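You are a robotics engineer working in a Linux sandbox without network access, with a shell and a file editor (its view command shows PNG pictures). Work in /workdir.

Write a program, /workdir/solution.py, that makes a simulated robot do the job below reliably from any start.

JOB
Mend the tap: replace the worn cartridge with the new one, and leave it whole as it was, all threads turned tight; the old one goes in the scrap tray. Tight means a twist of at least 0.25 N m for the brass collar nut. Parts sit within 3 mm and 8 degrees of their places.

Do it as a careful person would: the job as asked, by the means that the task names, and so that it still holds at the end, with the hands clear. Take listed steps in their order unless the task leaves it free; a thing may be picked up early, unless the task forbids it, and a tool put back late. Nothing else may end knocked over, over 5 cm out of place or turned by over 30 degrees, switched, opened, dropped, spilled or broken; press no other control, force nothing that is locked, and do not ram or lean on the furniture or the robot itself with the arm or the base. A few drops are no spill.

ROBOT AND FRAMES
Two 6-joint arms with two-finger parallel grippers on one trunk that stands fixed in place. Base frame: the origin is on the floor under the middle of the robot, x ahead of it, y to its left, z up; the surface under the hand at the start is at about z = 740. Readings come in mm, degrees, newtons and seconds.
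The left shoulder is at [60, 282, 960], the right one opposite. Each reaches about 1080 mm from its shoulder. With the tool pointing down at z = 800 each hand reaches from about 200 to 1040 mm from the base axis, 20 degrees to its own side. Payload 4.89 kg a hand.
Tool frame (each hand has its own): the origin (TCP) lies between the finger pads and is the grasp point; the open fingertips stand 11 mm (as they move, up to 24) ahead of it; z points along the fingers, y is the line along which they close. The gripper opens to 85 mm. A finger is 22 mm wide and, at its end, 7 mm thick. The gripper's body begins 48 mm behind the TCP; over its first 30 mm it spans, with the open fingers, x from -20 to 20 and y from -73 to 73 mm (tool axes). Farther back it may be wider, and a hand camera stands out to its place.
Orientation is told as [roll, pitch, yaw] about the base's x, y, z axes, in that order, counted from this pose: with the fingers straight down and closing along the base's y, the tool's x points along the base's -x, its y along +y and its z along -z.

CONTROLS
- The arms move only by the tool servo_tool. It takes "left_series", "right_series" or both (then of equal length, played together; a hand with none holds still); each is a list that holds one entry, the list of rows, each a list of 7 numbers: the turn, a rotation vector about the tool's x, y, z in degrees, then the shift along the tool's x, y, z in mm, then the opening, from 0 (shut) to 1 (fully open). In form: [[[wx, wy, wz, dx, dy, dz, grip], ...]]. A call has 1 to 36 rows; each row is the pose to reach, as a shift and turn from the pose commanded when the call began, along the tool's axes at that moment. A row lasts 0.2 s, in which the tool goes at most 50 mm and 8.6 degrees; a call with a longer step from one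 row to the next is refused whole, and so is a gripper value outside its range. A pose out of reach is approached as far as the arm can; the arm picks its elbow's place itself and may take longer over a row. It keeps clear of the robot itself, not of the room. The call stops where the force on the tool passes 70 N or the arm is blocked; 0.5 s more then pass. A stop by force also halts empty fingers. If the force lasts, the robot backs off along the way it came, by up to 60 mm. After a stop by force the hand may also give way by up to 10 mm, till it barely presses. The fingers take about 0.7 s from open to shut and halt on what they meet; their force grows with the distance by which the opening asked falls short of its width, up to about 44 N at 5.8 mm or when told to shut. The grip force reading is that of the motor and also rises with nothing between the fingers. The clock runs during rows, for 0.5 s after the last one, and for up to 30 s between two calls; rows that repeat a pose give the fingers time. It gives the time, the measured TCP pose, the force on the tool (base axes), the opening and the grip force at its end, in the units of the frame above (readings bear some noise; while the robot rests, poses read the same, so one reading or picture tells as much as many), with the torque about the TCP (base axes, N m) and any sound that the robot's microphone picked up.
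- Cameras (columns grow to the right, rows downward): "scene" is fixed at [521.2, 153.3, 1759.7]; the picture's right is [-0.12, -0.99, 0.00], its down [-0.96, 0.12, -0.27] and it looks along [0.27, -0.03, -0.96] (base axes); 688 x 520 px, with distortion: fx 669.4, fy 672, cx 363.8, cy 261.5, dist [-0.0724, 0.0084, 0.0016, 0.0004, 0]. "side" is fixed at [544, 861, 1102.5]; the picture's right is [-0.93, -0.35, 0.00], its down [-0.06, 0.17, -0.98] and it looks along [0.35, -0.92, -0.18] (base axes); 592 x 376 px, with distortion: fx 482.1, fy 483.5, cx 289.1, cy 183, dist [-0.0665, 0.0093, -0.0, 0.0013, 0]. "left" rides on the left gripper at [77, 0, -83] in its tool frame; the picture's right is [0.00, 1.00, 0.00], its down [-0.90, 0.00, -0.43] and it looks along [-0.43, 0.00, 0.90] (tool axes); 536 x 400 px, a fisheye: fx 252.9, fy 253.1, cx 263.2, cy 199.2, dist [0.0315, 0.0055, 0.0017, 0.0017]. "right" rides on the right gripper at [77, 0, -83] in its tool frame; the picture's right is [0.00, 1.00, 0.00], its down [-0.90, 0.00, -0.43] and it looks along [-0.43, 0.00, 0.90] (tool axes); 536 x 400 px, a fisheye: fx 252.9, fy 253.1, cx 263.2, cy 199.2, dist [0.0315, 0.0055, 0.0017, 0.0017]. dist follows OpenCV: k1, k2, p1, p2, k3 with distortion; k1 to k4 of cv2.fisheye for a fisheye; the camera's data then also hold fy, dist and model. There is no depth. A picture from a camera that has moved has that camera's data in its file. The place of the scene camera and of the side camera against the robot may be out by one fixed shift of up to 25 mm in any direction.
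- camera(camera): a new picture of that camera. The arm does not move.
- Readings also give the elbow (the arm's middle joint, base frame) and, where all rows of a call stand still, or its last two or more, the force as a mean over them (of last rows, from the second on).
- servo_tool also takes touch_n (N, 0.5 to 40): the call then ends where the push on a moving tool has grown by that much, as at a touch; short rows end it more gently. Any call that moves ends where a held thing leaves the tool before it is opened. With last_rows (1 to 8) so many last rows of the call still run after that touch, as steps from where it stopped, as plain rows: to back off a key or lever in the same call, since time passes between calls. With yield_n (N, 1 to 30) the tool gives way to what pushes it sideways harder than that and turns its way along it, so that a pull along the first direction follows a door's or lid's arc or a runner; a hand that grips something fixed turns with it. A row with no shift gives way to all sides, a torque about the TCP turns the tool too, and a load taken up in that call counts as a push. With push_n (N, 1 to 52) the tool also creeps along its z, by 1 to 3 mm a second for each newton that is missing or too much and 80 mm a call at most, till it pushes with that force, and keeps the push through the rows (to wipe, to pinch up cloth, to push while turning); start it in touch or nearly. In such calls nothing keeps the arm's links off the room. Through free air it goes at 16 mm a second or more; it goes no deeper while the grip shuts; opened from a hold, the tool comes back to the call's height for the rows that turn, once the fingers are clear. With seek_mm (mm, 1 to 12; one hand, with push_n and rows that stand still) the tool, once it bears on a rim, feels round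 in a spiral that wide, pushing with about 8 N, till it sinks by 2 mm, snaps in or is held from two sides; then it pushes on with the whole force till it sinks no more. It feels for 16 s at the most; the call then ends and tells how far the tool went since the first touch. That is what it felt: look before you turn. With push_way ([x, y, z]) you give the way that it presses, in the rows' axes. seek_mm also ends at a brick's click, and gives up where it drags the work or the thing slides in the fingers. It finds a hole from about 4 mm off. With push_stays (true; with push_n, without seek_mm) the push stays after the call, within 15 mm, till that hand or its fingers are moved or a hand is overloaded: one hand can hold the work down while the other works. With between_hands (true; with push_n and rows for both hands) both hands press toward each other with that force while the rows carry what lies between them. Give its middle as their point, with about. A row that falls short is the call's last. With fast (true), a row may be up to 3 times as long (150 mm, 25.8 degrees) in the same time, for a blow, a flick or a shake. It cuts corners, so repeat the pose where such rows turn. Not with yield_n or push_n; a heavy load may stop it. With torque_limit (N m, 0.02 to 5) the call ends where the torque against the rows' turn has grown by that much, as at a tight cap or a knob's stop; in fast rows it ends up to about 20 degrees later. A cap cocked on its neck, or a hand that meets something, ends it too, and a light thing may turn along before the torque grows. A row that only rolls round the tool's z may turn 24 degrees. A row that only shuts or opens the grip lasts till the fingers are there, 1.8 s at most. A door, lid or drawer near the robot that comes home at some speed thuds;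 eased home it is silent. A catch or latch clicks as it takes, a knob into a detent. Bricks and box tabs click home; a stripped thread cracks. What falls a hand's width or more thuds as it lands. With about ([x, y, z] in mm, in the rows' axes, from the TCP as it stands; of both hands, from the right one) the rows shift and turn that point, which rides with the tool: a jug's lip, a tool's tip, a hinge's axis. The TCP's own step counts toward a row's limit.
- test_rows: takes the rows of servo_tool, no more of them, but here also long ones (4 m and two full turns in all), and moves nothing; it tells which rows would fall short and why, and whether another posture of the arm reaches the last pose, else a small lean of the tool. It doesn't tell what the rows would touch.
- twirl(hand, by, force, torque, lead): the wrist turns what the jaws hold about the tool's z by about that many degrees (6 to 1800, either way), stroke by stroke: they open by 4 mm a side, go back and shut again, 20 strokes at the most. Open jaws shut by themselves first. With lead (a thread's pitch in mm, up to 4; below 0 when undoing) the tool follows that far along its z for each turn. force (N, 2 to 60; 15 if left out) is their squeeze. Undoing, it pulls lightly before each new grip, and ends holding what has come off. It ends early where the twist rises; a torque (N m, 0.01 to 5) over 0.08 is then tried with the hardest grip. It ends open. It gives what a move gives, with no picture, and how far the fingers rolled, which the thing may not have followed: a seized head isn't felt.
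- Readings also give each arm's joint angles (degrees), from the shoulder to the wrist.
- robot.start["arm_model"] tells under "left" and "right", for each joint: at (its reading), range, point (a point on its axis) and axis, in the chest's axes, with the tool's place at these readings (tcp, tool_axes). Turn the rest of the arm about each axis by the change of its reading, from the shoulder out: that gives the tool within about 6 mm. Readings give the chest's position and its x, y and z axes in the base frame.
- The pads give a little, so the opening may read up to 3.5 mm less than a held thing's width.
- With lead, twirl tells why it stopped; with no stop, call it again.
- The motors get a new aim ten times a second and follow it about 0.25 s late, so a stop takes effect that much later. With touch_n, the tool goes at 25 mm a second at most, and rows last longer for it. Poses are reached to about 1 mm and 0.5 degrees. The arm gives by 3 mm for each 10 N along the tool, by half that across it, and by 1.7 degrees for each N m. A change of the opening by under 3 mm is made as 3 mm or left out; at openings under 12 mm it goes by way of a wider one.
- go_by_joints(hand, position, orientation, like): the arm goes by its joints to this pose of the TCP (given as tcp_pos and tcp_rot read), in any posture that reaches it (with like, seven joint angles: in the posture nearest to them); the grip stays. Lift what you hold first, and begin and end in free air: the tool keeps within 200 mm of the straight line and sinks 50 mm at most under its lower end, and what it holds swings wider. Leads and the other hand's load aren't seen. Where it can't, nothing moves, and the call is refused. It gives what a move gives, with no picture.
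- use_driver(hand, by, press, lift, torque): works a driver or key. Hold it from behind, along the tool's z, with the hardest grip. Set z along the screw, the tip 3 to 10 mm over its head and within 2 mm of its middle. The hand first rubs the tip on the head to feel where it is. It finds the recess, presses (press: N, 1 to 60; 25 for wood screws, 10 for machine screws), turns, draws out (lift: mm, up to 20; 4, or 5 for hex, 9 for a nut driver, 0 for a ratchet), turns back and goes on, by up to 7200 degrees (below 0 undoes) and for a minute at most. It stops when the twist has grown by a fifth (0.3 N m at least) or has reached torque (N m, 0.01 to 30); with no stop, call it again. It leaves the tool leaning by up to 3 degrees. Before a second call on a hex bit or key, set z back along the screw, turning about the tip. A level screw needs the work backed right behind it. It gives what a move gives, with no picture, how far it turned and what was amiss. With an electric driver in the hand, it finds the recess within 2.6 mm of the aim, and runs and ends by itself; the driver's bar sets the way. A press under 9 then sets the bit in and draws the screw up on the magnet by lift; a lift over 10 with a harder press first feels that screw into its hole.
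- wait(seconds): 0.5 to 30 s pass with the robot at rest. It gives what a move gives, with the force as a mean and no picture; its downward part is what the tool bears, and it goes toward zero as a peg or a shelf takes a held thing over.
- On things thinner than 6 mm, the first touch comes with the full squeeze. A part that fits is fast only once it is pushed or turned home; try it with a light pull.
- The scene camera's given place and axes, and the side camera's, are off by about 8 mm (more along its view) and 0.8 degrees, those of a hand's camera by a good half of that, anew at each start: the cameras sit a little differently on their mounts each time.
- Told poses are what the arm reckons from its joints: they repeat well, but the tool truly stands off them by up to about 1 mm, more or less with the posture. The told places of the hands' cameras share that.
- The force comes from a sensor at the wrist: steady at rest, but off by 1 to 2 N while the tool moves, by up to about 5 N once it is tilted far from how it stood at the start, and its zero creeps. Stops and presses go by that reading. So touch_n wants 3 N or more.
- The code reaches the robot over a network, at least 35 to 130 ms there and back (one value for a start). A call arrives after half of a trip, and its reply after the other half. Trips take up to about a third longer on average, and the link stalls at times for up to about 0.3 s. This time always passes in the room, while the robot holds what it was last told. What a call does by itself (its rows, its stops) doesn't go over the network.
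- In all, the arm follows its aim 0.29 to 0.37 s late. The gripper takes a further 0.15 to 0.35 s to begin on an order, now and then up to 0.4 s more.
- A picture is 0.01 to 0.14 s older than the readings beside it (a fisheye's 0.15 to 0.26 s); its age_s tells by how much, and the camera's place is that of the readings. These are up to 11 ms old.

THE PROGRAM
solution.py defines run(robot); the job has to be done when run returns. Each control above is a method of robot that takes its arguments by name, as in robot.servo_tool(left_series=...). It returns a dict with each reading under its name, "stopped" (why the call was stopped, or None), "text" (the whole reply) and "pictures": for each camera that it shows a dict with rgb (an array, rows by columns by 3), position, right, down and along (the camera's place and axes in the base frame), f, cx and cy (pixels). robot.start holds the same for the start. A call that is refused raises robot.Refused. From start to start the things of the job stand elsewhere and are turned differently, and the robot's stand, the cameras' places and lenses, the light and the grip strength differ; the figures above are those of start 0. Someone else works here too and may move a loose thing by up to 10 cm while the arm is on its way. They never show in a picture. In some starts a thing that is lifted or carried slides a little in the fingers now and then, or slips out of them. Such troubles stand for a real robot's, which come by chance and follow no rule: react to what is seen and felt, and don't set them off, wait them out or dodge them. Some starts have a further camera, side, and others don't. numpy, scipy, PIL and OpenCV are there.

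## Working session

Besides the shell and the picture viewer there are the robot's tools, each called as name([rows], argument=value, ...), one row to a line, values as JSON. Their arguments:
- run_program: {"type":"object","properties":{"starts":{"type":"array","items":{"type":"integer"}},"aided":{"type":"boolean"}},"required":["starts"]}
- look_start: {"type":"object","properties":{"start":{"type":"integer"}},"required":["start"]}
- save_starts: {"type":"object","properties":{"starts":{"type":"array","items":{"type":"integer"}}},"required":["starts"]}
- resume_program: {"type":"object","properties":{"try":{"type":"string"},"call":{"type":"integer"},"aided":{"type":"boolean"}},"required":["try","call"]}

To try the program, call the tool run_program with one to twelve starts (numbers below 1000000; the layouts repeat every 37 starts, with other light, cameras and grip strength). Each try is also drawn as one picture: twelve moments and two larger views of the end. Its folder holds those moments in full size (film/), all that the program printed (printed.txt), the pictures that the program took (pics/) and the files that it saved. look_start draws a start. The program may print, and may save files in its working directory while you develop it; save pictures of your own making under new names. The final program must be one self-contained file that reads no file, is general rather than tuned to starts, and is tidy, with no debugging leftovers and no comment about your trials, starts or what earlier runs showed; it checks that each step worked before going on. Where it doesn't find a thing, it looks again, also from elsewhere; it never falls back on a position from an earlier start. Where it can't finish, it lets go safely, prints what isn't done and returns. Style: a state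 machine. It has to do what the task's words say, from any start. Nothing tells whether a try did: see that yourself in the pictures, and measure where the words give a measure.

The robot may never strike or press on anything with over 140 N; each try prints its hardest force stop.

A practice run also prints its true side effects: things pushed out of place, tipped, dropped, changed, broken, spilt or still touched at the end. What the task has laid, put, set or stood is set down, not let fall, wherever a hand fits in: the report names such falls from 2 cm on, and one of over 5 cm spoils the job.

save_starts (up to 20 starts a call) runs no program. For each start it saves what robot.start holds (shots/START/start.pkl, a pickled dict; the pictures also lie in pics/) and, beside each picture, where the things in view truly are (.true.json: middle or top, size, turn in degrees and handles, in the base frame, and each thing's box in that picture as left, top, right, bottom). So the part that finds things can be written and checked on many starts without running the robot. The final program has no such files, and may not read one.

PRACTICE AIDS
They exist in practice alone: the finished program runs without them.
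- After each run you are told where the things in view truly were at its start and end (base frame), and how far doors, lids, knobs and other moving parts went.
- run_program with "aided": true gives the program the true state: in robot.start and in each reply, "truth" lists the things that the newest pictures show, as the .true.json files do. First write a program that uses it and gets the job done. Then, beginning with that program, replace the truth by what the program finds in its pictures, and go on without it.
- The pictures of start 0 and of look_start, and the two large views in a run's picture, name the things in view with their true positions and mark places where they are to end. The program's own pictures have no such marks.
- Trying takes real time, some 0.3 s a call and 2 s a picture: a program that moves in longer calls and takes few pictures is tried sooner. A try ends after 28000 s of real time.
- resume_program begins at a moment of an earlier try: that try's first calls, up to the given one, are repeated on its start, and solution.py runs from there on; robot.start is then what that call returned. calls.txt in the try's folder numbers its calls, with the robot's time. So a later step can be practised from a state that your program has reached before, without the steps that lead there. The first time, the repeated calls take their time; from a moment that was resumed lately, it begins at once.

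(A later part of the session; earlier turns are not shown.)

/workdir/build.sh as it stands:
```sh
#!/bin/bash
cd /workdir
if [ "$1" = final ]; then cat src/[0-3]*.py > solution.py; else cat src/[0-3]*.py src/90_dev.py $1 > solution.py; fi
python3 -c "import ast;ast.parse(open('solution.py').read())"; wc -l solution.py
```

```bash
cd /workdir && cut -c1-230 runs/012_start0/log.txt; for s in 1 3 12; do grep -h "fit_trim\|TAP \|feel_foot \|grip<" runs/012_start$s/log.txt | grep -v "<feel_foot"| cut -c1-200; done; sed -i "s/p = dict(o\['pictures'\]\[side\]); tag/who += ['dev', 'dev']; p = dict(o['pictures'][side]); tag/" src/90_dev.py; ./build.sh
```

```text
== SURVEY lever
  1 t2 l travel<park  [ 379.5  479.5 1079.8] [-0.1 -0.1  0. ] F [0 0 0] Tz 0.0 w 85.3 | part x459.8 y-280.7 h218.8 yaw7 tilt0 foot861  
  2 t5 r travel<park  [ 379.3 -480.3 1079.7] [ 0.2 -0.2  0. ] F [0 0 0] Tz 0.0 w 85.3 | part x460.0 y679.1 h218.7 yaw7 tilt0 foot861  
   PIC 003_survey_lever (array([839.27, 198.84]), 861.0, 7.0, 0)
      match ['TAP_LOOK'] Sighting(xy=array([845., 170.]), yaw=np.float64(5.0), score=0.9145661755864795)
      match ['TRAY_LOOK'] Sighting(xy=array([ 856., -168.]), yaw=np.float64(82.5), score=0.9450007783795739)
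      match ['NEW_LOOK'] Sighting(xy=array([767.5,  35. ]), yaw=np.float64(0.0), score=0.7479743159771683)
== GAUGE lever
  4 t10 l travel<look_down_at  [ 891.4  184.8 1024.7] [0.  0.  4.9] F [ 0  0 -1] Tz 0.0 w 85.3 | part x-50.7 y18.4 h163.7 yaw2 tilt0 foot861  
  5 t11 l look<look_down_at  [ 891.2  185.  1026. ] [-0.1  0.   5. ] F [0 0 0] Tz 0.0 w 85.3 | part x-50.5 y18.3 h165.0 yaw2 tilt0 foot861  
   PIC 006_gauge_lever (array([839.27, 198.84]), 861.0, 7.0, 0)
      match ['TAP_LOOK'] Sighting(xy=array([845., 205.]), yaw=np.float64(7.0), score=0.9175953909465213)
      match ['LEVER_LOOK'] Sighting(xy=array([846.4, 203.6]), yaw=np.float64(7.0), score=0.9903631968609671)
  7 t12 l travel<look_down_at  [923.  213.2 925.4] [-0.1  0.2  7. ] F [0 0 0] Tz 0.01 w 85.3 | part x-84.9 y-4.0 h64.4 yaw0 tilt0 foot861  
  8 t13 l look<look_down_at  [923.  213.3 925.7] [-0.1  0.1  7. ] F [0 0 0] Tz 0.0 w 85.3 | part x-84.9 y-4.1 h64.7 yaw0 tilt0 foot861  
   PIC 009_gauge_lever (array([839.27, 198.84]), 861.0, 7.0, 0)
 10 t17 l travel<gauge  [846.5 203.7 926.4] [  0.1   0.1 -93.1] F [0 0 0] Tz 0.0 w 85.3 | part x5.2 y-7.0 h65.4 yaw100 tilt0 foot861  
 11 t18 l look<gauge  [846.7 203.5 926.1] [  0.1   0.1 -92.9] F [0 0 0] Tz -0.01 w 85.3 | part x5.0 y-7.2 h65.1 yaw100 tilt0 foot861  
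   PIC 012_gauge_lever (array([839.27, 198.84]), 861.0, 7.0, 0)
 13 t22 l travel<gauge  [846.6 203.2 926. ] [ 0.1 -0.1 66.9] F [0 0 0] Tz 0.01 w 85.3 | part x-6.9 y5.0 h65.0 yaw-60 tilt0 foot861  
 14 t24 l travel<gauge  [846.5 203.1 926. ] [  0.1  -0.1 107.3] F [0 0 0] Tz 0.01 w 85.3 | part x-1.9 y8.2 h65.0 yaw-100 tilt0 foot861  
 15 t25 l look<gauge  [846.5 203.1 926.1] [  0.1  -0.1 107.2] F [0 0 0] Tz 0.01 w 85.3 | part x-1.9 y8.2 h65.1 yaw-100 tilt0 foot861  
   PIC 016_gauge_lever (array([839.27, 198.84]), 861.0, 7.0, 0)
 17 t28 l travel<gauge  [846.3 203.  925.8] [ 0.2 -0.1  7. ] F [0 0 0] Tz 0.0 w 85.3 | part x-7.5 y-3.3 h64.8 yaw0 tilt0 foot861  
 18 t29 l look<gauge  [846.3 203.  925.8] [ 0.2 -0.1  7.1] F [0 0 0] Tz 0.0 w 85.3 | part x-7.5 y-3.3 h64.8 yaw-0 tilt0 foot861  
   PIC 019_gauge_lever (array([839.27, 198.84]), 861.0, 7.0, 0)
      match ['LEVER_LOOK'] Sighting(xy=array([846.4, 203.6]), yaw=np.float64(7.0), score=0.9925410088543802)
      trace_upright ['DOT_EDGES'] Sighting(xy=array([845.97, 203.65]), yaw=np.float64(5.93610902575938), score=1.0)
      match ['LEVER_LOOK'] Sighting(xy=array([845.4, 203.6]), yaw=np.float64(7.0), score=0.9772403002853502)
      trace_upright ['DOT_EDGES'] Sighting(xy=array([845.47, 203.54]), yaw=np.float64(6.609514052989411), score=0.9615384615384616)
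      match ['LEVER_LOOK'] Sighting(xy=array([843.4, 194.6]), yaw=np.float64(7.0), score=0.5144519979695081)
      trace_upright ['DOT_EDGES'] Sighting(xy=array([843.2 , 194.14]), yaw=np.float64(7.212170792107201), score=0.8461538461538461)
      match ['LEVER_LOOK'] Sighting(xy=array([835.9, 202.6]), yaw=np.float64(7.0), score=0.9728416745272643)
      trace_upright ['DOT_EDGES'] Sighting(xy=array([835.47, 202.53]), yaw=np.float64(6.726064716768562), score=1.0)
      match ['LEVER_LOOK'] Sighting(xy=array([844.4, 203.1]), yaw=np.float64(7.0), score=0.8548572751140608)
      trace_upright ['DOT_EDGES'] Sighting(xy=array([844.26, 203.26]), yaw=np.float64(7.054351761173298), score=1.0)
      fit_trim [] (array([-3.14, -3.71, -4.51,  0.32, -0.18, -0.26]), array([844.  , 199.57]), np.float64(0.1890591770913943))
      trace_upright ['PLATE_EDGES'] Sighting(xy=array([839.85, 200.58]), yaw=np.float64(6.61410540701698), score=0.72)
   TAP Sighting(xy=array([840.03, 199.11]), yaw=np.float64(6.61410540701698), score=0.9175953909465213)
== TAKE_OFF lever
 20 t30 l travel<feel_foot  [839.9 199.2 926.1] [ 0.2 -0.2  6.6] F [0 0 0] Tz 0.0 w 85.3 | part x-0.7 y-0.3 h65.1 yaw0 tilt0 foot861  
 21 t31 l settle<feel_foot  [839.8 199.  925.9] [ 0.2 -0.1  6.6] F [0 0 0] Tz 0.0 w 85.3 | part x-0.5 y-0.1 h64.9 yaw0 tilt0 foot861  
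 22 t33 l open_to<feel_foot  [839.8 199.  925.9] [ 0.2 -0.1  6.6] F [0 0 0] Tz -0.01 w 20.0 | part x-0.5 y-0.1 h64.9 yaw0 tilt0 foot861  
 23 t36 l feel_down<feel_foot {'touch_n': 5.0} [839.8 199.1 907.6] [ 0.1 -0.1  6.6] F [0 0 1] Tz 0.02 w 20.0 | part x-0.6 y-0.2 h46.6 yaw0 tilt0 foot861 stopped in row 13 (left hand): TOUCH 
      feel_foot 861.0
 24 t37 l take_off  [839.7 198.7 910.9] [ 0.2 -0.1  6.6] F [0 0 0] Tz -0.01 w 20.0 | part x-0.4 y0.2 h49.9 yaw0 tilt0 foot861  
 25 t38 l open_to<take_off  [839.7 198.7 910.8] [ 0.2 -0.1  6.6] F [0 0 0] Tz 0.0 w 64.4 | part x-0.4 y0.2 h49.8 yaw0 tilt0 foot861  
 26 t40 l feel_down<take_off {'touch_n': 8.0} [840.1 198.8 885.8] [ 0.2 -0.1  6.6] F [0 0 0] Tz 0.0 w 64.4 | part x-0.8 y0.1 h24.8 yaw0 tilt0 foot861  
 27 t42 l open_to<grip  [839.9 199.4 885.7] [0.1 0.  6.7] F [ 0 -4  1] Tz -0.07 w 44.1 | part x-0.7 y-0.5 h24.7 yaw0 tilt0 foot861  
 28 t45 l take_off  [840.4 199.2 915.8] [0.1 0.  6.7] F [ 0  0 -2] Tz 0.0 w 44.1 | part x-0.2 y-0.3 h24.8 yaw0 tilt0 foot891  {'heard': 'pop'}
 29 t46 l look  [840.4 199.2 915.8] [0.1 0.  6.7] F [ 0 -1 -2] Tz 0.0 w 44.1 | part x-0.2 y-0.3 h24.8 yaw0 tilt0 foot891  
      fit_trim [] (array([ 0.26,  1.77,  2.2 , -0.07,  0.08,  0.21]), array([781.23,  49.61]), np.float64(0.10347953285355517))
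   TAP Sighting(xy=array([777.27,  50.18]), yaw=np.float64(-8.116081936747335), score=0.9164989473421443)
      feel_foot 861.4
      fit_trim [] (array([ 0.03, -2.48,  3.11,  0.3 ,  0.37, -0.1 ]), array([734.68, 116.14]), np.float64(0.1767992114077117))
   TAP Sighting(xy=array([730.68, 116.25]), yaw=np.float64(-1.581008592794367), score=0.8729568378203921)
      feel_foot 861.3
      fit_trim [] (array([ -0.41,  -1.05, -10.64,  -0.21,  -0.3 ,  -0.12]), array([889.8 ,  82.39]), np.float64(0.18988696872185074))
   TAP Sighting(xy=array([885.81,  82.54]), yaw=np.float64(-2.192963087514108), score=0.8661245959618873)
      feel_foot 861.6
916 solution.py
```

run_program(starts=[0,3,1,12], aided=true)

```text
start 0: the program ran to its end; ended at 625 s after 335 calls; force stops 0; side effects: none; picture: runs/013_start0/film.png
truly, at the start (base frame, mm): new cartridge middle [776.0, 62.0, 775.0], turned 113.0 degrees; chrome dome cover middle [840.0, 199.0, 844.0], turned -83.0 degrees; chrome tap lever middle [808.0, 195.0, 875.0], turned -83.0 degrees; scrap tray inside top [860.0, -129.0, 744.0], turned -95.0 degrees
truly, at the end (base frame, mm): new cartridge middle [795.0, 46.0, 759.0], turned -171.0 degrees; red stop ring middle [659.0, 324.0, 744.0], turned -84.0 degrees; brass collar nut middle [864.0, 469.0, 748.0], turned 96.0 degrees; chrome dome cover middle [780.0, 374.0, 756.0], turned 96.0 degrees; chrome tap lever middle [633.0, 135.0, 754.0], turned -83.0 degrees; worn cartridge middle [847.0, -121.0, 779.0], turned -123.0 degrees; scrap tray inside top [860.0, -129.0, 744.0], turned -95.0 degrees
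The dome cover slipped out of the fingers.
The dome cover slipped out of the fingers.
The new cartridge slipped out of the fingers.
Cannot go on: the new cartridge will not go on the tap.
Not done: new cartridge to be put on the tap.
Not done: collar nut to be put on the tap.
Not done: stop ring to be put on the tap.
Not done: dome cover to be put on the tap.
Not done: lever to be put on the tap.
 survey gauge take_off(lever) lay_down take_off(dome) lay_down recover pick_up(dome) lay_down recover pick_up(dome) lay_down take_off(stop) lay_down take_off(collar) lay_down take_off(worn) scrap check_scrap pick_up(new) fit recover pick_up(new) pick_up(new) pick_up(new) pick_up(new) pick_up(new) pick_up(new) pick_up(new) pick_up(new) pick_up(new) pick_up(new) pick_up(new) pick_up(new) pick_up(new) pick_up(new) withdraw
real 573

start 3: the program ran to its end; ended at 754 s after 387 calls; force stops 0; side effects: none; picture: runs/013_start3/film.png
truly, at the start (base frame, mm): new cartridge middle [531.0, 27.0, 775.0], turned -154.0 degrees; chrome dome cover middle [731.0, 117.0, 844.0], turned -91.0 degrees; chrome tap lever middle [699.0, 117.0, 875.0], turned -91.0 degrees; scrap tray inside top [755.0, -215.0, 744.0], turned -98.0 degrees; scrap tray middle [755.0, -215.0, 751.0], turned -98.0 degrees
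truly, at the end (base frame, mm): new cartridge middle [730.0, 116.0, 841.0], turned -91.0 degrees; chrome dome cover middle [731.0, 117.0, 844.0], turned -91.0 degrees; chrome tap lever middle [699.0, 118.0, 875.0], turned -93.0 degrees; worn cartridge middle [744.0, -206.0, 779.0], turned -131.0 degrees; scrap tray inside top [755.0, -215.0, 744.0], turned -98.0 degrees
The tap is mended.
 survey gauge take_off(lever) lay_down take_off(dome) lay_down take_off(stop) lay_down take_off(collar) lay_down take_off(worn) scrap check_scrap pick_up(new) fit check_seat pick_up(collar) fit tighten check_seat pick_up(stop) fit check_seat pick_up(dome) fit check_seat pick_up(lever) fit lay_down pick_up(lever) fit lay_down pick_up(lever) fit check_seat withdraw
real 753

start 1: the program ran to its end; ended at 702 s after 292 calls; force stops 0; side effects: none; picture: runs/013_start1/film.png
truly, at the start (base frame, mm): new cartridge middle [736.0, -120.0, 775.0], turned -109.0 degrees; chrome dome cover middle [777.0, 50.0, 844.0], turned -98.0 degrees; chrome tap lever middle [746.0, 55.0, 875.0], turned -98.0 degrees; scrap tray inside top [606.0, -44.0, 744.0], turned -55.0 degrees; scrap tray middle [606.0, -44.0, 751.0], turned -55.0 degrees
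truly, at the end (base frame, mm): new cartridge middle [776.0, 50.0, 841.0], turned -98.0 degrees; chrome dome cover middle [777.0, 50.0, 844.0], turned -98.0 degrees; chrome tap lever middle [746.0, 55.0, 875.0], turned -98.0 degrees; worn cartridge middle [606.0, -47.0, 779.0], turned -130.0 degrees; scrap tray inside top [606.0, -44.0, 744.0], turned -55.0 degrees
The tap is mended.
 survey gauge take_off(lever) lay_down take_off(dome) lay_down take_off(stop) lay_down take_off(collar) lay_down take_off(worn) scrap scrap check_scrap pick_up(new) fit check_seat pick_up(collar) fit tighten check_seat pick_up(stop) fit check_seat pick_up(dome) fit check_seat pick_up(lever) fit check_seat withdraw
real 703

start 12: the program ran to its end; ended at 701 s after 295 calls; force stops 0; side effects: none; picture: runs/013_start12/film.png
truly, at the start (base frame, mm): new cartridge middle [714.0, 40.0, 775.0], turned 1.0 degrees; chrome dome cover middle [886.0, 82.0, 844.0], turned -92.0 degrees; chrome tap lever middle [855.0, 83.0, 875.0], turned -92.0 degrees; scrap tray inside top [794.0, -200.0, 744.0], turned 178.0 degrees; scrap tray middle [794.0, -200.0, 751.0], turned 178.0 degrees
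truly, at the end (base frame, mm): new cartridge middle [885.0, 82.0, 841.0], turned -93.0 degrees; chrome dome cover middle [886.0, 82.0, 844.0], turned -92.0 degrees; chrome tap lever middle [855.0, 84.0, 875.0], turned -92.0 degrees; worn cartridge middle [783.0, -188.0, 779.0], turned -130.0 degrees; scrap tray inside top [794.0, -200.0, 744.0], turned 178.0 degrees
The tap is mended.
 survey gauge take_off(lever) lay_down take_off(dome) lay_down take_off(stop) lay_down take_off(collar) lay_down take_off(worn) scrap check_scrap pick_up(new) fit check_seat pick_up(collar) fit tighten check_seat pick_up(stop) fit check_seat pick_up(dome) fit check_seat pick_up(lever) fit check_seat withdraw
real 723
```

```bash
cd /workdir && grep -n "^==" runs/013_start0/log.txt | head -24 | tr '\n' ' '; echo; awk '/== LAY_DOWN dome/{f=1} /== TAKE_OFF stop/{f=0} f' runs/013_start0/log.txt | sed 's/np.float64//g; s/array//g' | cut -c1-210; awk '/== PICK_UP new/{n++} n>=1&&n<=2' runs/013_start0/log.txt | sed 's/np.float64//g; s/array//g'| cut -c1-210
```

```text
1:== SURVEY lever 8:== GAUGE lever 40:== TAKE_OFF lever 53:== LAY_DOWN lever 62:== TAKE_OFF dome cover 76:== LAY_DOWN dome cover 80:== RECOVER dome cover 82:== PICK_UP dome cover 104:== LAY_DOWN dome cover 107:== RECOVER dome cover 109:== PICK_UP dome cover 127:== LAY_DOWN dome cover 136:== TAKE_OFF stop ring 150:== LAY_DOWN stop ring 159:== TAKE_OFF collar nut 176:== LAY_DOWN collar nut 185:== TAKE_OFF worn cartridge 199:== SCRAP worn cartridge 214:== CHECK_SCRAP worn cartridge 220:== PICK_UP new cartridge 239:== FIT new cartridge 242:== RECOVER new cartridge 244:== PICK_UP new cartridge 262:== PICK_UP new cartridge 
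== LAY_DOWN dome cover
      bare_spot [779.99 374.28]
 50 t80 l travel<lay_down  [839.9 199.3 926.2] [ 0.  -0.1  6.5] F [0 0 0] Tz -0.01 w 53.9 | part x0.1 y-0.3 h23.2 yaw0 tilt0 foot903  
 51 t82 l travel<lay_down  [780.5 374.1 926.2] [-0.1  0.2  6.5] F [0 0 0] Tz 0.0 w 0.0 | part x-54.5 y-120.7 h190.2 yaw136 tilt25 foot736 stopped in row 5 (left hand): the held thing left the tool {'heard': 'th
== RECOVER dome cover
 52 t84 l open_to<recover  [780.3 373.9 926.1] [-0.2  0.3  6.5] F [0 0 0] Tz 0.0 w 73.9 | part x-63.6 y-87.3 h186.1 yaw180 tilt0 foot740  
== PICK_UP dome cover
 53 t85 l travel<look_down_at  [857.3 368.8 926.1] [-0.2  0.1 -3.8] F [0 0 0] Tz 0.01 w 73.9 | part x-124.1 y-97.2 h186.1 yaw-170 tilt0 foot740  
 54 t86 l look<look_down_at  [857.1 369.  925.8] [-0.2 -0.1 -3.7] F [0 0 0] Tz 0.0 w 73.9 | part x-124.1 y-97.2 h185.8 yaw-170 tilt0 foot740  
   PIC 055_find_dome (([727., 280.]), 740.0, -174.0, 0)
      match ['DOME_LOOK'] Sighting(xy=([727.5, 282.1]), yaw=(0.0), score=0.9060811181395838)
 56 t87 l travel<look_down_at  [802.4 266.4 925.5] [  0.   -0.2 -11.7] F [0 0 0] Tz 0.01 w 73.9 | part x-76.6 y-2.0 h185.5 yaw-162 tilt0 foot740  
 57 t88 l look<look_down_at  [802.7 266.7 925.9] [ -0.1  -0.2 -11.6] F [0 0 0] Tz 0.0 w 73.9 | part x-76.8 y-2.2 h185.9 yaw-162 tilt0 foot740  
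   PIC 058_find_dome (([727., 280.]), 740.0, -174.0, 0)
      match ['DOME_LOOK'] Sighting(xy=([727.5, 280.1]), yaw=(0.0), score=0.9396975510582672)
      trace_upright ['DOME_EDGES'] Sighting(xy=([727.29, 280.6 ]), yaw=(-26.97868984805036), score=0.9263565891472868)
      choose_grip ((6.5), 76.0)
 59 t89 l travel<pick_up  [727.4 280.5 926.7] [-0.2  0.1  6.7] F [1 0 0] Tz 0.01 w 76.8 | part x-0.5 y-0.4 h186.7 yaw179 tilt0 foot740  
 60 t90 l settle<pick_up  [727.3 280.4 925.7] [-0.1  0.2  6.6] F [0 0 0] Tz 0.02 w 76.8 | part x-0.3 y-0.4 h185.7 yaw179 tilt0 foot740  
 61 t92 l pick_up  [727.2 280.  804.4] [-0.1  0.2  6.6] F [0 0 0] Tz 0.02 w 76.8 | part x-0.2 y0.0 h64.4 yaw179 tilt0 foot740  
 62 t92 l look<pick_up  [727.  280.1 804.4] [-0.1  0.2  6.6] F [ 0 -1  0] Tz 0.0 w 76.8 | part x-0.0 y-0.1 h64.4 yaw179 tilt0 foot740  
   PIC 063_pick_up_dome (([727., 280.]), 740.0, -174.0, 0)
      match ['DOME_LOOK'] Sighting(xy=([727.29, 279.6 ]), yaw=(0.0), score=0.9312921348102845)
 64 t96 l feel_down<pick_up {'touch_n': 5.0} [727.  280.2 763.6] [-0.1  0.2  6.6] F [0 0 0] Tz 0.01 w 76.8 | part x-0.0 y-0.2 h23.6 yaw179 tilt0 foot740  
 65 t97 l open_to<grip  [726.9 280.7 763.9] [-0.1  0.2  6.5] F [ 0 -1  0] Tz -0.01 w 53.9 | part x0.0 y-0.7 h23.9 yaw180 tilt0 foot740  
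 66 t99 l pick_up  [727.3 280.7 778.7] [-0.1  0.2  6.5] F [ 0  0 -1] Tz -0.02 w 53.9 | part x-0.4 y-0.7 h23.7 yaw180 tilt0 foot755  
 67 t100 l look  [727.3 280.7 778.5] [-0.1  0.2  6.5] F [ 0  0 -1] Tz -0.01 w 53.9 | part x-0.4 y-0.7 h23.5 yaw180 tilt0 foot755  
   PIC 068_dev_dome (([727., 280.]), 755.0, -174.0, 0)
== LAY_DOWN dome cover
      bare_spot [779.99 374.28]
 69 t101 l travel<lay_down  [726.8 280.6 926.4] [-0.1  0.1  6.5] F [0 0 0] Tz 0.0 w 1.7 | part x9.4 y-7.7 h186.4 yaw180 tilt0 foot740 stopped in row 4 (left hand): the held thing left the tool 
== RECOVER dome cover
 70 t103 l open_to<recover  [726.8 280.5 926. ] [-0.1  0.3  6.5] F [0 0 0] Tz 0.01 w 74.8 | part x9.4 y-7.6 h186.0 yaw180 tilt0 foot740  
== PICK_UP dome cover
 71 t104 l travel<look_down_at  [802.  264.9 926.1] [  0.    0.  -11.7] F [-1  0  0] Tz 0.0 w 74.8 | part x-65.5 y-4.3 h186.1 yaw-162 tilt0 foot740  
 72 t105 l look<look_down_at  [802.1 264.9 925.8] [  0.    0.  -11.6] F [0 0 0] Tz 0.0 w 74.8 | part x-65.6 y-4.2 h185.8 yaw-162 tilt0 foot740  
   PIC 073_find_dome (([737., 274.]), 740.0, -174.0, 0)
      match ['DOME_LOOK'] Sighting(xy=([737.8, 274.6]), yaw=(0.0), score=0.9355665614977573)
      trace_upright ['DOME_EDGES'] Sighting(xy=([737.67, 274.42]), yaw=(-25.002418372986813), score=0.8953488372093024)
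      choose_grip ((6.5), 76.0)
 74 t107 l travel<pick_up  [737.  274.3 925.9] [0.  0.1 6.6] F [0 0 0] Tz 0.01 w 74.8 | part x-0.0 y-0.3 h185.9 yaw179 tilt0 foot740  
 75 t108 l settle<pick_up  [737.2 274.1 926.2] [0.  0.2 6.5] F [0 0 0] Tz 0.0 w 74.8 | part x-0.2 y-0.1 h186.2 yaw180 tilt0 foot740  
 76 t109 l pick_up  [737.5 273.9 804.7] [0.  0.  6.5] F [0 0 0] Tz 0.01 w 74.8 | part x-0.5 y0.2 h64.7 yaw180 tilt0 foot740  
 77 t110 l look<pick_up  [737.5 274.1 804.6] [-0.1  0.   6.5] F [ 0  0 -1] Tz 0.02 w 74.8 | part x-0.5 y-0.0 h64.6 yaw180 tilt0 foot740  
   PIC 078_pick_up_dome (([737., 274.]), 740.0, -174.0, 0)
      match ['DOME_LOOK'] Sighting(xy=([737.67, 274.42]), yaw=(0.0), score=0.9060118789904612)
 79 t113 l feel_down<pick_up {'touch_n': 5.0} [737.6 274.3 763.8] [-0.1  0.   6.5] F [0 0 0] Tz 0.01 w 74.8 | part x-0.6 y-0.2 h23.8 yaw180 tilt0 foot740  
 80 t115 l open_to<grip  [737.7 274.3 764. ] [-0.1  0.   6.5] F [0 0 0] Tz 0.01 w 53.9 | part x-0.7 y-0.2 h24.0 yaw180 tilt0 foot740  
 81 t116 l pick_up  [737.6 274.3 779. ] [-0.1  0.   6.5] F [ 0  0 -1] Tz 0.0 w 53.9 | part x-0.6 y-0.2 h24.0 yaw180 tilt0 foot755  
 82 t117 l look  [737.6 274.3 778.9] [-0.1  0.   6.5] F [ 0  0 -1] Tz 0.0 w 53.9 | part x-0.6 y-0.2 h23.9 yaw180 tilt0 foot755  
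   PIC 083_dev_dome (([737., 274.]), 755.0, -174.0, 0)
== LAY_DOWN dome cover
      bare_spot [779.99 374.28]
 84 t119 l travel<lay_down  [737.3 274.  926.1] [-0.1  0.   6.5] F [0 0 0] Tz -0.01 w 53.9 | part x-0.3 y0.0 h24.1 yaw180 tilt0 foot902  
 85 t120 l travel<lay_down  [779.6 374.5 926.5] [-0.1 -0.1  6.5] F [0 0 0] Tz 0.0 w 53.9 | part x-0.7 y-0.4 h24.5 yaw180 tilt0 foot902  
 86 t121 l settle<lay_down  [779.6 374.5 926. ] [-0.1  0.   6.5] F [0 0 0] Tz 0.02 w 53.9 | part x-0.7 y-0.4 h24.0 yaw180 tilt0 foot902  
 87 t123 l set_down<lay_down  [780.2 374.1 782.3] [-0.1 -0.1  6.5] F [0 0 0] Tz 0.02 w 53.9 | part x-0.2 y-0.1 h24.3 yaw180 tilt0 foot758  
 88 t126 l feel_down<set_down {'touch_n': 4.0} [780.3 374.2 763.8] [-0.1  0.   6.5] F [0 0 1] Tz 0.01 w 53.9 | part x-0.3 y-0.2 h23.8 yaw180 tilt0 foot740 stopped in row 12 (left hand): TOUCH 
 89 t127 l open_to<set_down  [780.3 374.2 763.8] [-0.1  0.   6.5] F [0 0 1] Tz 0.01 w 73.9 | part x-0.3 y-0.2 h23.8 yaw180 tilt0 foot740  
 90 t128 l set_down<lay_down  [779.6 374.4 798. ] [-0.1  0.   6.5] F [-1  0  0] Tz 0.0 w 73.9 | part x0.4 y-0.4 h58.0 yaw180 tilt0 foot740  
== PICK_UP new cartridge
160 t355 l travel<look_down_at  [831.1  30.4 925.9] [ -0.4   0.  -26.9] F [1 0 0] Tz 0.02 w 45.5 | part x-64.4 y2.1 h185.9 yaw-130 tilt0 foot740  
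161 t356 l look<look_down_at  [831.1  30.  925.8] [ -0.3   0.1 -26.9] F [1 0 0] Tz 0.02 w 45.5 | part x-64.6 y2.5 h185.8 yaw-130 tilt0 foot740  
   PIC 162_find_new (([774.62,  61.41]), 740.0, -157.0, 0)
      match ['NEW_LOOK'] Sighting(xy=([775.49,  62.28]), yaw=(0.0), score=0.7312289005214242)
      trace_upright ['CARTRIDGE_EDGES'] Sighting(xy=([775.28,  62.3 ]), yaw=(-6.35841057494902), score=0.8412698412698413)
      lug_sighting [] Sighting(xy=([775.28,  62.3 ]), yaw=-159.0, score=0.1215876042842865)
      choose_grip (-149.0, 47.0)
163 t360 l travel<pick_up  [775.3  62.4 925.6] [   0.    -0.2 -149. ] F [ 1  0 -1] Tz 0.02 w 45.5 | part x1.1 y0.5 h185.6 yaw-8 tilt0 foot740  
164 t361 l settle<pick_up  [775.3  62.2 925.5] [   0.    -0.2 -148.9] F [1 0 0] Tz 0.02 w 45.5 | part x1.0 y0.3 h185.5 yaw-8 tilt0 foot740  
165 t362 l pick_up  [775.2  62.  843.7] [   0.    -0.2 -148.9] F [1 0 0] Tz 0.02 w 45.5 | part x0.8 y0.2 h103.7 yaw-8 tilt0 foot740  
166 t363 l look<pick_up  [775.2  62.  843.6] [   0.    -0.2 -148.9] F [1 0 0] Tz 0.01 w 45.5 | part x0.8 y0.2 h103.6 yaw-8 tilt0 foot740  
   PIC 167_pick_up_new (([774.62,  61.41]), 740.0, -157.0, 0)
      match ['NEW_LOOK'] Sighting(xy=([775.28,  61.3 ]), yaw=(0.0), score=0.5957924063306863)
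168 t366 l feel_down<pick_up {'touch_n': 5.0} [775.5  62.  802.7] [   0.    -0.2 -148.9] F [1 0 0] Tz 0.02 w 45.5 | part x1.1 y0.0 h62.7 yaw-8 tilt0 foot740  
169 t368 l open_to<grip  [775.4  62.  802.7] [   0.    -0.2 -148.9] F [1 0 0] Tz 0.02 w 24.9 | part x1.0 y0.1 h62.7 yaw-8 tilt0 foot740  
170 t369 l pick_up  [775.2  61.7 817.4] [   0.    -0.1 -148.9] F [ 1  0 -1] Tz -0.01 w 24.9 | part x0.6 y-0.1 h62.4 yaw-8 tilt0 foot755  
171 t370 l look  [775.2  61.7 817.1] [   0.    -0.2 -148.9] F [ 1  0 -1] Tz -0.01 w 24.9 | part x0.6 y-0.1 h62.1 yaw-8 tilt0 foot755  
   PIC 172_dev_new (([774.62,  61.41]), 755.0, -157.0, 0)
== FIT new cartridge
173 t371 l travel<fit  [775.4  62.1 925.8] [   0.    -0.2 -148.9] F [ 1  0 -2] Tz 0.01 w 24.9 | part x1.0 y0.2 h62.8 yaw-8 tilt0 foot863  
174 t374 l travel<fit  [806.8 128.6 926.1] [  0.   -0.2 -68. ] F [0 0 0] Tz 0.01 w 0.0 | part x74.0 y-41.3 h193.1 yaw-13 tilt90 foot733 stopped in row 11 (left hand): the held thing left the tool {'heard': 'thu
== RECOVER new cartridge
175 t375 l open_to<recover  [806.8 128.6 926.1] [  0.   -0.1 -68.1] F [1 0 0] Tz 0.01 w 45.2 | part x73.7 y-42.1 h193.1 yaw-13 tilt90 foot733  
== PICK_UP new cartridge
176 t377 l travel<look_down_at  [877.7 100.9 925.9] [  0.    0.  -21.4] F [0 0 0] Tz 0.02 w 45.2 | part x-56.2 y-82.6 h192.9 yaw-60 tilt90 foot733  
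177 t378 l look<look_down_at  [877.6 101.  925.9] [  0.    0.1 -21.4] F [1 0 0] Tz 0.01 w 45.2 | part x-56.1 y-82.6 h192.9 yaw-60 tilt90 foot733  
   PIC 178_find_new (([795.23,  44.52]), 733.0, -81.0, 90)
      match ['NEW_LOOK'] Sighting(xy=([796.8,  51.6]), yaw=(0.0), score=0.6168597970997884)
179 t379 l travel<look_down_at  [861.6  18.6 926.4] [  0.1   0.  -26.4] F [ 1  0 -1] Tz 0.0 w 45.2 | part x-71.0 y-6.3 h193.4 yaw-55 tilt90 foot733  
180 t380 l look<look_down_at  [861.7  19.1 926.2] [  0.    0.  -26.4] F [1 0 0] Tz 0.0 w 45.2 | part x-70.8 y-6.8 h193.2 yaw-55 tilt90 foot733  
   PIC 181_find_new (([795.23,  44.52]), 733.0, -81.0, 90)
      match ['NEW_LOOK'] Sighting(xy=([794.8,  44.6]), yaw=(0.0), score=0.5882588467797703)
      trace_upright ['CARTRIDGE_EDGES'] Sighting(xy=([795.87,  45.81]), yaw=(10.62923414299204), score=0.4126984126984127)
      lug_sighting [] Sighting(xy=([795.87,  45.81]), yaw=91.0, score=0.9764776825904846)
      choose_grip (91.0, 47.0)
182 t384 l travel<pick_up  [795.6  46.4 926.4] [ 0.2  0.2 90.9] F [ 1  0 -1] Tz 0.01 w 48.1 | part x-1.9 y0.4 h193.4 yaw-172 tilt90 foot733  
183 t385 l settle<pick_up  [795.5  45.4 926.3] [ 0.3  0.2 90.7] F [ 1  0 -1] Tz 0.01 w 48.1 | part x-0.9 y0.3 h193.3 yaw-172 tilt90 foot733  
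184 t386 l pick_up  [795.9  45.4 842.9] [ 0.   0.2 91.2] F [1 0 0] Tz 0.03 w 48.1 | part x-0.9 y0.7 h109.9 yaw-172 tilt90 foot733  
185 t387 l look<pick_up  [795.9  45.4 843.3] [-0.1  0.2 91.2] F [1 0 0] Tz 0.03 w 48.1 | part x-0.9 y0.7 h110.3 yaw-172 tilt90 foot733  
   PIC 186_pick_up_new (([795.23,  44.52]), 733.0, -81.0, 90)
      match ['NEW_LOOK'] Sighting(xy=([796.87,  36.81]), yaw=(0.0), score=0.485725226572645)
```

```bash
cd /workdir && awk '/== FIT new/{f=1} f' runs/013_start1/log.txt | grep -v "look\|settle\|PIC\|travel<" | sed 's/np.float64//g; s/array//g' | cut -c1-250
```

```text
== FIT new cartridge
152 t367 l fit  [777.2  50.2 925.6] [-0.2  0.2 -8.2] F [ 0  0 -1] Tz 0.0 w 24.8 | part x1.3 y-0.2 h62.6 yaw0 tilt0 foot863  
153 t371 l feel_down<fit {'touch_n': 6.0} [777.   50.2 891.6] [-0.2  0.2 -8.2] F [0 0 1] Tz 0.02 w 24.8 | part x0.5 y-0.3 h62.6 yaw0 tilt0 foot829 stopped in row 17 (left hand): TOUCH 
154 t377 l feel_down<fit {'touch_n': 35} [777.1  50.2 868.4] [-0.2 -0.1 -8.2] F [-6  3 25] Tz 0.01 w 24.8 | part x0.4 y-0.3 h62.4 yaw0 tilt1 foot806  
155 t379 l open_to<fit  [777.1  50.2 868.4] [-0.2 -0.1 -8.2] F [0 0 0] Tz -0.01 w 45.2 | part x0.4 y-0.3 h62.4 yaw0 tilt1 foot806  
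== CHECK_SEAT new cartridge
159 t385 l open_to<feel_foot  [777.   50.2 925.5] [-0.2 -0.1 -8.2] F [0 0 0] Tz -0.01 w 0.0 | part x0.5 y-0.3 h119.5 yaw0 tilt1 foot806  
160 t388 l feel_down<feel_foot {'touch_n': 5.0} [777.   50.1 899.9] [-0.2 -0.1 -8.2] F [0 0 1] Tz -0.01 w 0.0 | part x0.5 y-0.2 h93.9 yaw0 tilt1 foot806 stopped in row 17 (left hand): TOUCH 
      feel_foot 806.3
161 t392 l feel_down<check_seat {'touch_n': 35} [777.4  50.  899.8] [-0.2  0.  -8.2] F [-1  0  3] Tz 0.0 w 0.0 | part x0.1 y-0.2 h93.8 yaw0 tilt1 foot806 stopped in row 14 (left hand): TOUCH 
165 t396 l open_to<feel_foot  [777.2  50.3 925.4] [-0.2 -0.1 -8.2] F [ 0  0 -1] Tz -0.01 w 0.0 | part x0.4 y-0.5 h119.4 yaw0 tilt1 foot806  
166 t400 l feel_down<feel_foot {'touch_n': 5.0} [777.2  50.4 899.9] [-0.2 -0.1 -8.2] F [0 1 1] Tz -0.01 w 0.0 | part x0.4 y-0.6 h93.9 yaw0 tilt1 foot806 stopped in row 17 (left hand): TOUCH 
      feel_foot 806.3
      match ['NUT_LOOK'] Sighting(xy=([544. , 285.1]), yaw=(0.0), score=0.9937999490545987)
      trace_upright ['NUT_EDGES'] Sighting(xy=([543.  , 284.91]), yaw=(-41.249925324237594), score=0.9533898305084746)
      choose_grip ((-8.199999999999989), 70.4)
173 t408 l pick_up  [542.5 285.1 790.9] [ 0.   0.2 -8.3] F [0 0 0] Tz 0.0 w 70.8 | part x0.5 y-0.0 h50.9 yaw162 tilt0 foot740  
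      match ['NUT_LOOK'] Sighting(xy=([543.  , 284.91]), yaw=(0.0), score=0.971663127832186)
176 t412 l feel_down<pick_up {'touch_n': 5.0} [543.3 284.9 763.8] [ 0.   0.1 -8.3] F [0 0 0] Tz 0.0 w 70.8 | part x-0.3 y0.1 h23.8 yaw162 tilt0 foot740  
177 t414 l open_to<grip  [543.1 284.8 763.9] [ 0.   0.1 -8.3] F [0 1 0] Tz 0.0 w 48.8 | part x-0.1 y0.2 h23.9 yaw162 tilt0 foot740  
178 t415 l pick_up  [542.8 284.9 779.1] [ 0.   0.1 -8.3] F [ 0  0 -1] Tz -0.01 w 48.8 | part x0.2 y0.1 h24.1 yaw162 tilt0 foot755  
== FIT collar nut
186 t424 l fit  [777.1  50.3 926. ] [ 0.   0.1 -8.3] F [ 0  1 -1] Tz -0.01 w 48.8 | part x-0.1 y-0.3 h24.0 yaw162 tilt0 foot902  
187 t431 l feel_down<fit {'touch_n': 6.0} [777.3  50.3 856.8] [ 0.   0.1 -8.4] F [0 0 1] Tz -0.02 w 48.8 | part x-0.3 y-0.3 h23.8 yaw162 tilt0 foot833 stopped in row 31 (left hand): TOUCH 
188 t432 l open_to<fit  [777.3  50.3 856.8] [ 0.   0.1 -8.3] F [0 1 0] Tz 0.0 w 68.8 | part x-0.3 y-0.3 h23.8 yaw162 tilt0 foot833  
== TIGHTEN collar nut
189 t503 l twirl<tighten {'by': 1800} [777.6  50.4 852.8] [   0.3    0.  -168.2] F [0 1 0] Tz 0.0 w 72.4 | part x0.7 y0.3 h24.8 yaw-21 tilt0 foot828  {'fingers rolled': 1060.0, 'strokes': 7}
190 t527 l twirl<tighten {'by': 1800} [777.7  50.1 852.6] [ -0.1   0.  -10.6] F [0 0 0] Tz 0.01 w 71.6 | part x-0.7 y-0.2 h24.6 yaw157 tilt0 foot828 the twist at the wrist rose to the torque asked for {'fingers rolled': 18.0, 'strokes': 2}
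== CHECK_SEAT collar nut
194 t532 l open_to<feel_foot  [777.6  50.1 926.2] [-0.1 -0.1 -8.5] F [0 1 0] Tz 0.0 w 33.6 | part x-0.6 y-0.2 h98.2 yaw154 tilt0 foot828  
195 t539 l feel_down<feel_foot {'touch_n': 5.0} [776.8  50.5 867.9] [ 0.   0.  -8.5] F [0 1 1] Tz -0.01 w 33.6 | part x0.3 y-0.5 h39.9 yaw154 tilt0 foot828 stopped in row 32 (left hand): TOUCH 
      feel_foot 827.3
      match ['RING_LOOK'] Sighting(xy=([853. , 355.7]), yaw=(0.0), score=0.9986409759971203)
      trace_upright ['RING_EDGES'] Sighting(xy=([852.4 , 354.73]), yaw=(-1.6627204906606332), score=1.0)
      choose_grip ((-8.300000000000011), 55.6)
202 t550 l pick_up  [852.2 354.6 781.5] [ 0.  -0.1 -8.5] F [0 0 0] Tz 0.0 w 55.6 | part x-0.3 y0.4 h41.5 yaw0 tilt0 foot740  
      match ['RING_LOOK'] Sighting(xy=([853.4 , 354.73]), yaw=(0.0), score=0.9900386380734592)
205 t553 l feel_down<pick_up {'touch_n': 5.0} [851.9 354.7 764.4] [ 0.  -0.1 -8.5] F [0 1 0] Tz 0.01 w 55.6 | part x0.1 y0.3 h24.4 yaw0 tilt0 foot740  
206 t556 l open_to<grip  [851.9 354.6 764.4] [ 0.  -0.1 -8.5] F [0 1 1] Tz 0.01 w 33.6 | part x0.0 y0.4 h24.4 yaw0 tilt0 foot740  
207 t557 l pick_up  [852.1 354.8 779.9] [ 0.  -0.1 -8.5] F [0 1 0] Tz -0.01 w 33.6 | part x-0.1 y0.2 h24.9 yaw0 tilt0 foot755  
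== FIT stop ring
215 t565 l fit  [776.9  50.3 925.9] [ 0.  -0.1 -8.5] F [0 1 0] Tz 0.0 w 33.6 | part x0.1 y-0.3 h24.9 yaw0 tilt0 foot901  
216 t571 l feel_down<fit {'touch_n': 6.0} [777.   50.4 869.3] [ 0.  -0.1 -8.5] F [0 0 1] Tz 0.0 w 33.6 | part x0.1 y-0.4 h24.3 yaw0 tilt0 foot845 stopped in row 25 (left hand): TOUCH 
217 t572 l open_to<fit  [776.9  50.4 869.3] [ 0.  -0.1 -8.5] F [0 0 0] Tz 0.0 w 53.6 | part x0.2 y-0.4 h24.3 yaw0 tilt0 foot845  
== CHECK_SEAT stop ring
221 t577 l open_to<feel_foot  [777.2  50.3 926.1] [ 0.  -0.1 -8.5] F [0 0 0] Tz -0.01 w 27.6 | part x-0.2 y-0.3 h81.1 yaw0 tilt0 foot845  
222 t583 l feel_down<feel_foot {'touch_n': 5.0} [777.1  50.3 876.9] [ 0.  -0.1 -8.5] F [0 1 1] Tz 0.0 w 27.6 | part x-0.1 y-0.3 h31.9 yaw0 tilt0 foot845 stopped in row 28 (left hand): TOUCH 
      feel_foot 845.3
      match ['DOME_LOOK'] Sighting(xy=([548. , 150.1]), yaw=(0.0), score=0.9037009926853298)
      trace_upright ['DOME_EDGES'] Sighting(xy=([547.19, 150.43]), yaw=(-32.36172489158479), score=0.9263565891472868)
      choose_grip ((-8.300000000000011), 76.0)
229 t592 l pick_up  [547.  150.3 804.5] [-0.1 -0.2 -8.5] F [0 0 0] Tz 0.0 w 76.0 | part x0.0 y-0.3 h64.5 yaw0 tilt0 foot740  
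      match ['DOME_LOOK'] Sighting(xy=([546.19, 150.43]), yaw=(0.0), score=0.9249139255994372)
232 t596 l feel_down<pick_up {'touch_n': 5.0} [546.8 150.3 763.7] [-0.1 -0.2 -8.5] F [0 1 0] Tz 0.01 w 76.0 | part x0.2 y-0.3 h23.7 yaw0 tilt0 foot740  
233 t598 l open_to<grip  [546.8 150.3 763.8] [-0.1 -0.2 -8.5] F [0 1 0] Tz 0.0 w 54.0 | part x0.2 y-0.3 h23.8 yaw0 tilt0 foot740  
234 t599 l pick_up  [547.4 150.2 778.4] [-0.1 -0.2 -8.5] F [ 0  1 -1] Tz 0.0 w 54.0 | part x0.6 y-0.1 h23.4 yaw0 tilt0 foot755  
== FIT dome cover
242 t607 l fit  [777.6  50.3 925.9] [-0.1 -0.2 -8.5] F [0 1 0] Tz -0.01 w 54.0 | part x0.4 y-0.2 h23.9 yaw0 tilt0 foot902  
243 t614 l feel_down<fit {'touch_n': 6.0} [777.2  50.4 853.1] [-0.1 -0.2 -8.5] F [0 0 1] Tz 0.0 w 54.0 | part x0.9 y-0.3 h24.1 yaw0 tilt0 foot829 stopped in row 32 (left hand): TOUCH 
244 t618 l feel_down<fit {'touch_n': 35} [777.   50.5 851.7] [-0.1 -0.5 -8.5] F [-6  3 27] Tz 0.01 w 54.0 | part x0.1 y-0.5 h23.7 yaw0 tilt0 foot828  {'heard': 'snap'}
245 t620 l open_to<fit  [777.   50.5 851.7] [-0.1 -0.5 -8.5] F [0 1 0] Tz 0.01 w 74.0 | part x0.1 y-0.5 h23.7 yaw0 tilt0 foot828  
== CHECK_SEAT dome cover
249 t625 l open_to<feel_foot  [777.3  50.2 925.7] [-0.1  0.  -8.5] F [0 0 0] Tz -0.01 w 29.6 | part x-0.3 y-0.2 h97.7 yaw0 tilt0 foot828  
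250 t631 l feel_down<feel_foot {'touch_n': 5.0} [777.2  50.7 882.4] [-0.1  0.  -8.5] F [0 0 1] Tz 0.0 w 29.6 | part x-0.1 y-0.7 h54.4 yaw0 tilt0 foot828 stopped in row 25 (left hand): TOUCH 
      feel_foot 827.8
251 t634 l feel_down<check_seat {'touch_n': 35} [777.6  50.2 882.3] [ 0.1 -0.4 -8.5] F [1 1 3] Tz 0.0 w 30.0 | part x-0.6 y-0.3 h54.3 yaw0 tilt0 foot828 stopped in row 15 (left hand): TOUCH 
255 t638 l open_to<feel_foot  [777.1  50.  925.9] [ 0.1  0.  -8.4] F [0 1 0] Tz 0.0 w 29.6 | part x-0.1 y-0.0 h97.9 yaw0 tilt0 foot828  
256 t644 l feel_down<feel_foot {'touch_n': 5.0} [777.1  50.1 882.6] [ 0.1  0.  -8.4] F [0 0 1] Tz -0.01 w 29.6 | part x-0.1 y-0.1 h54.6 yaw0 tilt0 foot828 stopped in row 25 (left hand): TOUCH 
      feel_foot 828.0
      match ['LEVER_LOOK'] Sighting(xy=([717.5, 225.3]), yaw=(-15.0), score=0.9779848440448269)
      trace_upright ['LEVER_EDGES'] Sighting(xy=([718.13, 224.63]), yaw=(-13.100299634682255), score=0.676829268292683)
      choose_grip ((-13.100299634682244), 66.0)
263 t653 l pick_up  [718.2 225.  796.4] [ -0.2   0.  -13. ] F [0 1 0] Tz 0.0 w 66.8 | part x-1.1 y0.4 h56.4 yaw5 tilt0 foot740  
      match ['LEVER_LOOK'] Sighting(xy=([718.13, 225.63]), yaw=(-15.0), score=0.8761648636130634)
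266 t657 l feel_down<pick_up {'touch_n': 5.0} [718.1 224.9 765. ] [ -0.1  -0.1 -13. ] F [0 0 0] Tz 0.01 w 66.8 | part x-1.0 y0.5 h25.0 yaw5 tilt0 foot740  
267 t659 l open_to<grip  [718.1 224.8 765.2] [ -0.1  -0.1 -13. ] F [0 0 0] Tz 0.01 w 44.0 | part x-1.4 y-0.2 h25.2 yaw0 tilt0 foot740  
268 t661 l pick_up  [717.9 225.  779.8] [ -0.1  -0.1 -13. ] F [ 0  0 -2] Tz 0.0 w 44.0 | part x-1.2 y-0.4 h25.8 yaw0 tilt0 foot754  
== FIT lever
276 t668 l fit  [776.6  50.3 926.2] [ 0.1  0.2 -8.4] F [ 0  1 -1] Tz 0.01 w 44.0 | part x-1.4 y0.1 h25.2 yaw0 tilt0 foot901  
277 t673 l feel_down<fit {'touch_n': 6.0} [778.   50.4 887.4] [ 0.   0.  -8.4] F [1 0 1] Tz 0.01 w 44.0 | part x-0.8 y0.1 h25.4 yaw0 tilt0 foot862 stopped in row 18 (left hand): TOUCH 
278 t675 l feel_down<fit {'touch_n': 35} [778.2  50.3 886. ] [-0.1 -0.3 -8.4] F [-2  3 24] Tz 0.0 w 44.0 | part x-1.0 y0.2 h25.0 yaw0 tilt0 foot861  {'heard': 'snap'}
279 t678 l open_to<fit  [778.2  50.3 886. ] [-0.1 -0.2 -8.4] F [0 0 0] Tz 0.01 w 64.0 | part x-1.0 y0.2 h25.0 yaw0 tilt0 foot861  
== CHECK_SEAT lever
283 t682 l open_to<feel_foot  [777.   50.2 926. ] [-0.1 -0.2 -8.4] F [0 1 0] Tz -0.01 w 19.6 | part x0.1 y0.4 h65.0 yaw0 tilt0 foot861  
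284 t686 l feel_down<feel_foot {'touch_n': 5.0} [777.3  50.2 907.7] [ 0.  -0.2 -8.4] F [1 0 1] Tz 0.0 w 19.6 | part x-0.2 y0.4 h46.7 yaw0 tilt0 foot861 stopped in row 13 (left hand): TOUCH 
      feel_foot 861.1
285 t689 l feel_down<check_seat {'touch_n': 35} [777.5  50.1 907.7] [ 0.  -0.3 -8.4] F [0 1 3] Tz -0.01 w 19.6 | part x-0.4 y0.5 h46.7 yaw0 tilt0 foot861 stopped in row 15 (left hand): TOUCH 
289 t693 l open_to<feel_foot  [777.8  50.1 926.3] [ 0.   0.2 -8.4] F [0 1 0] Tz -0.02 w 19.6 | part x-0.7 y0.4 h65.3 yaw0 tilt0 foot861  
290 t696 l feel_down<feel_foot {'touch_n': 5.0} [777.6  50.1 908. ] [ 0.   0.2 -8.4] F [0 1 1] Tz 0.01 w 19.6 | part x-0.5 y0.5 h47.0 yaw0 tilt0 foot861 stopped in row 13 (left hand): TOUCH 
      feel_foot 861.4
== WITHDRAW lever
```

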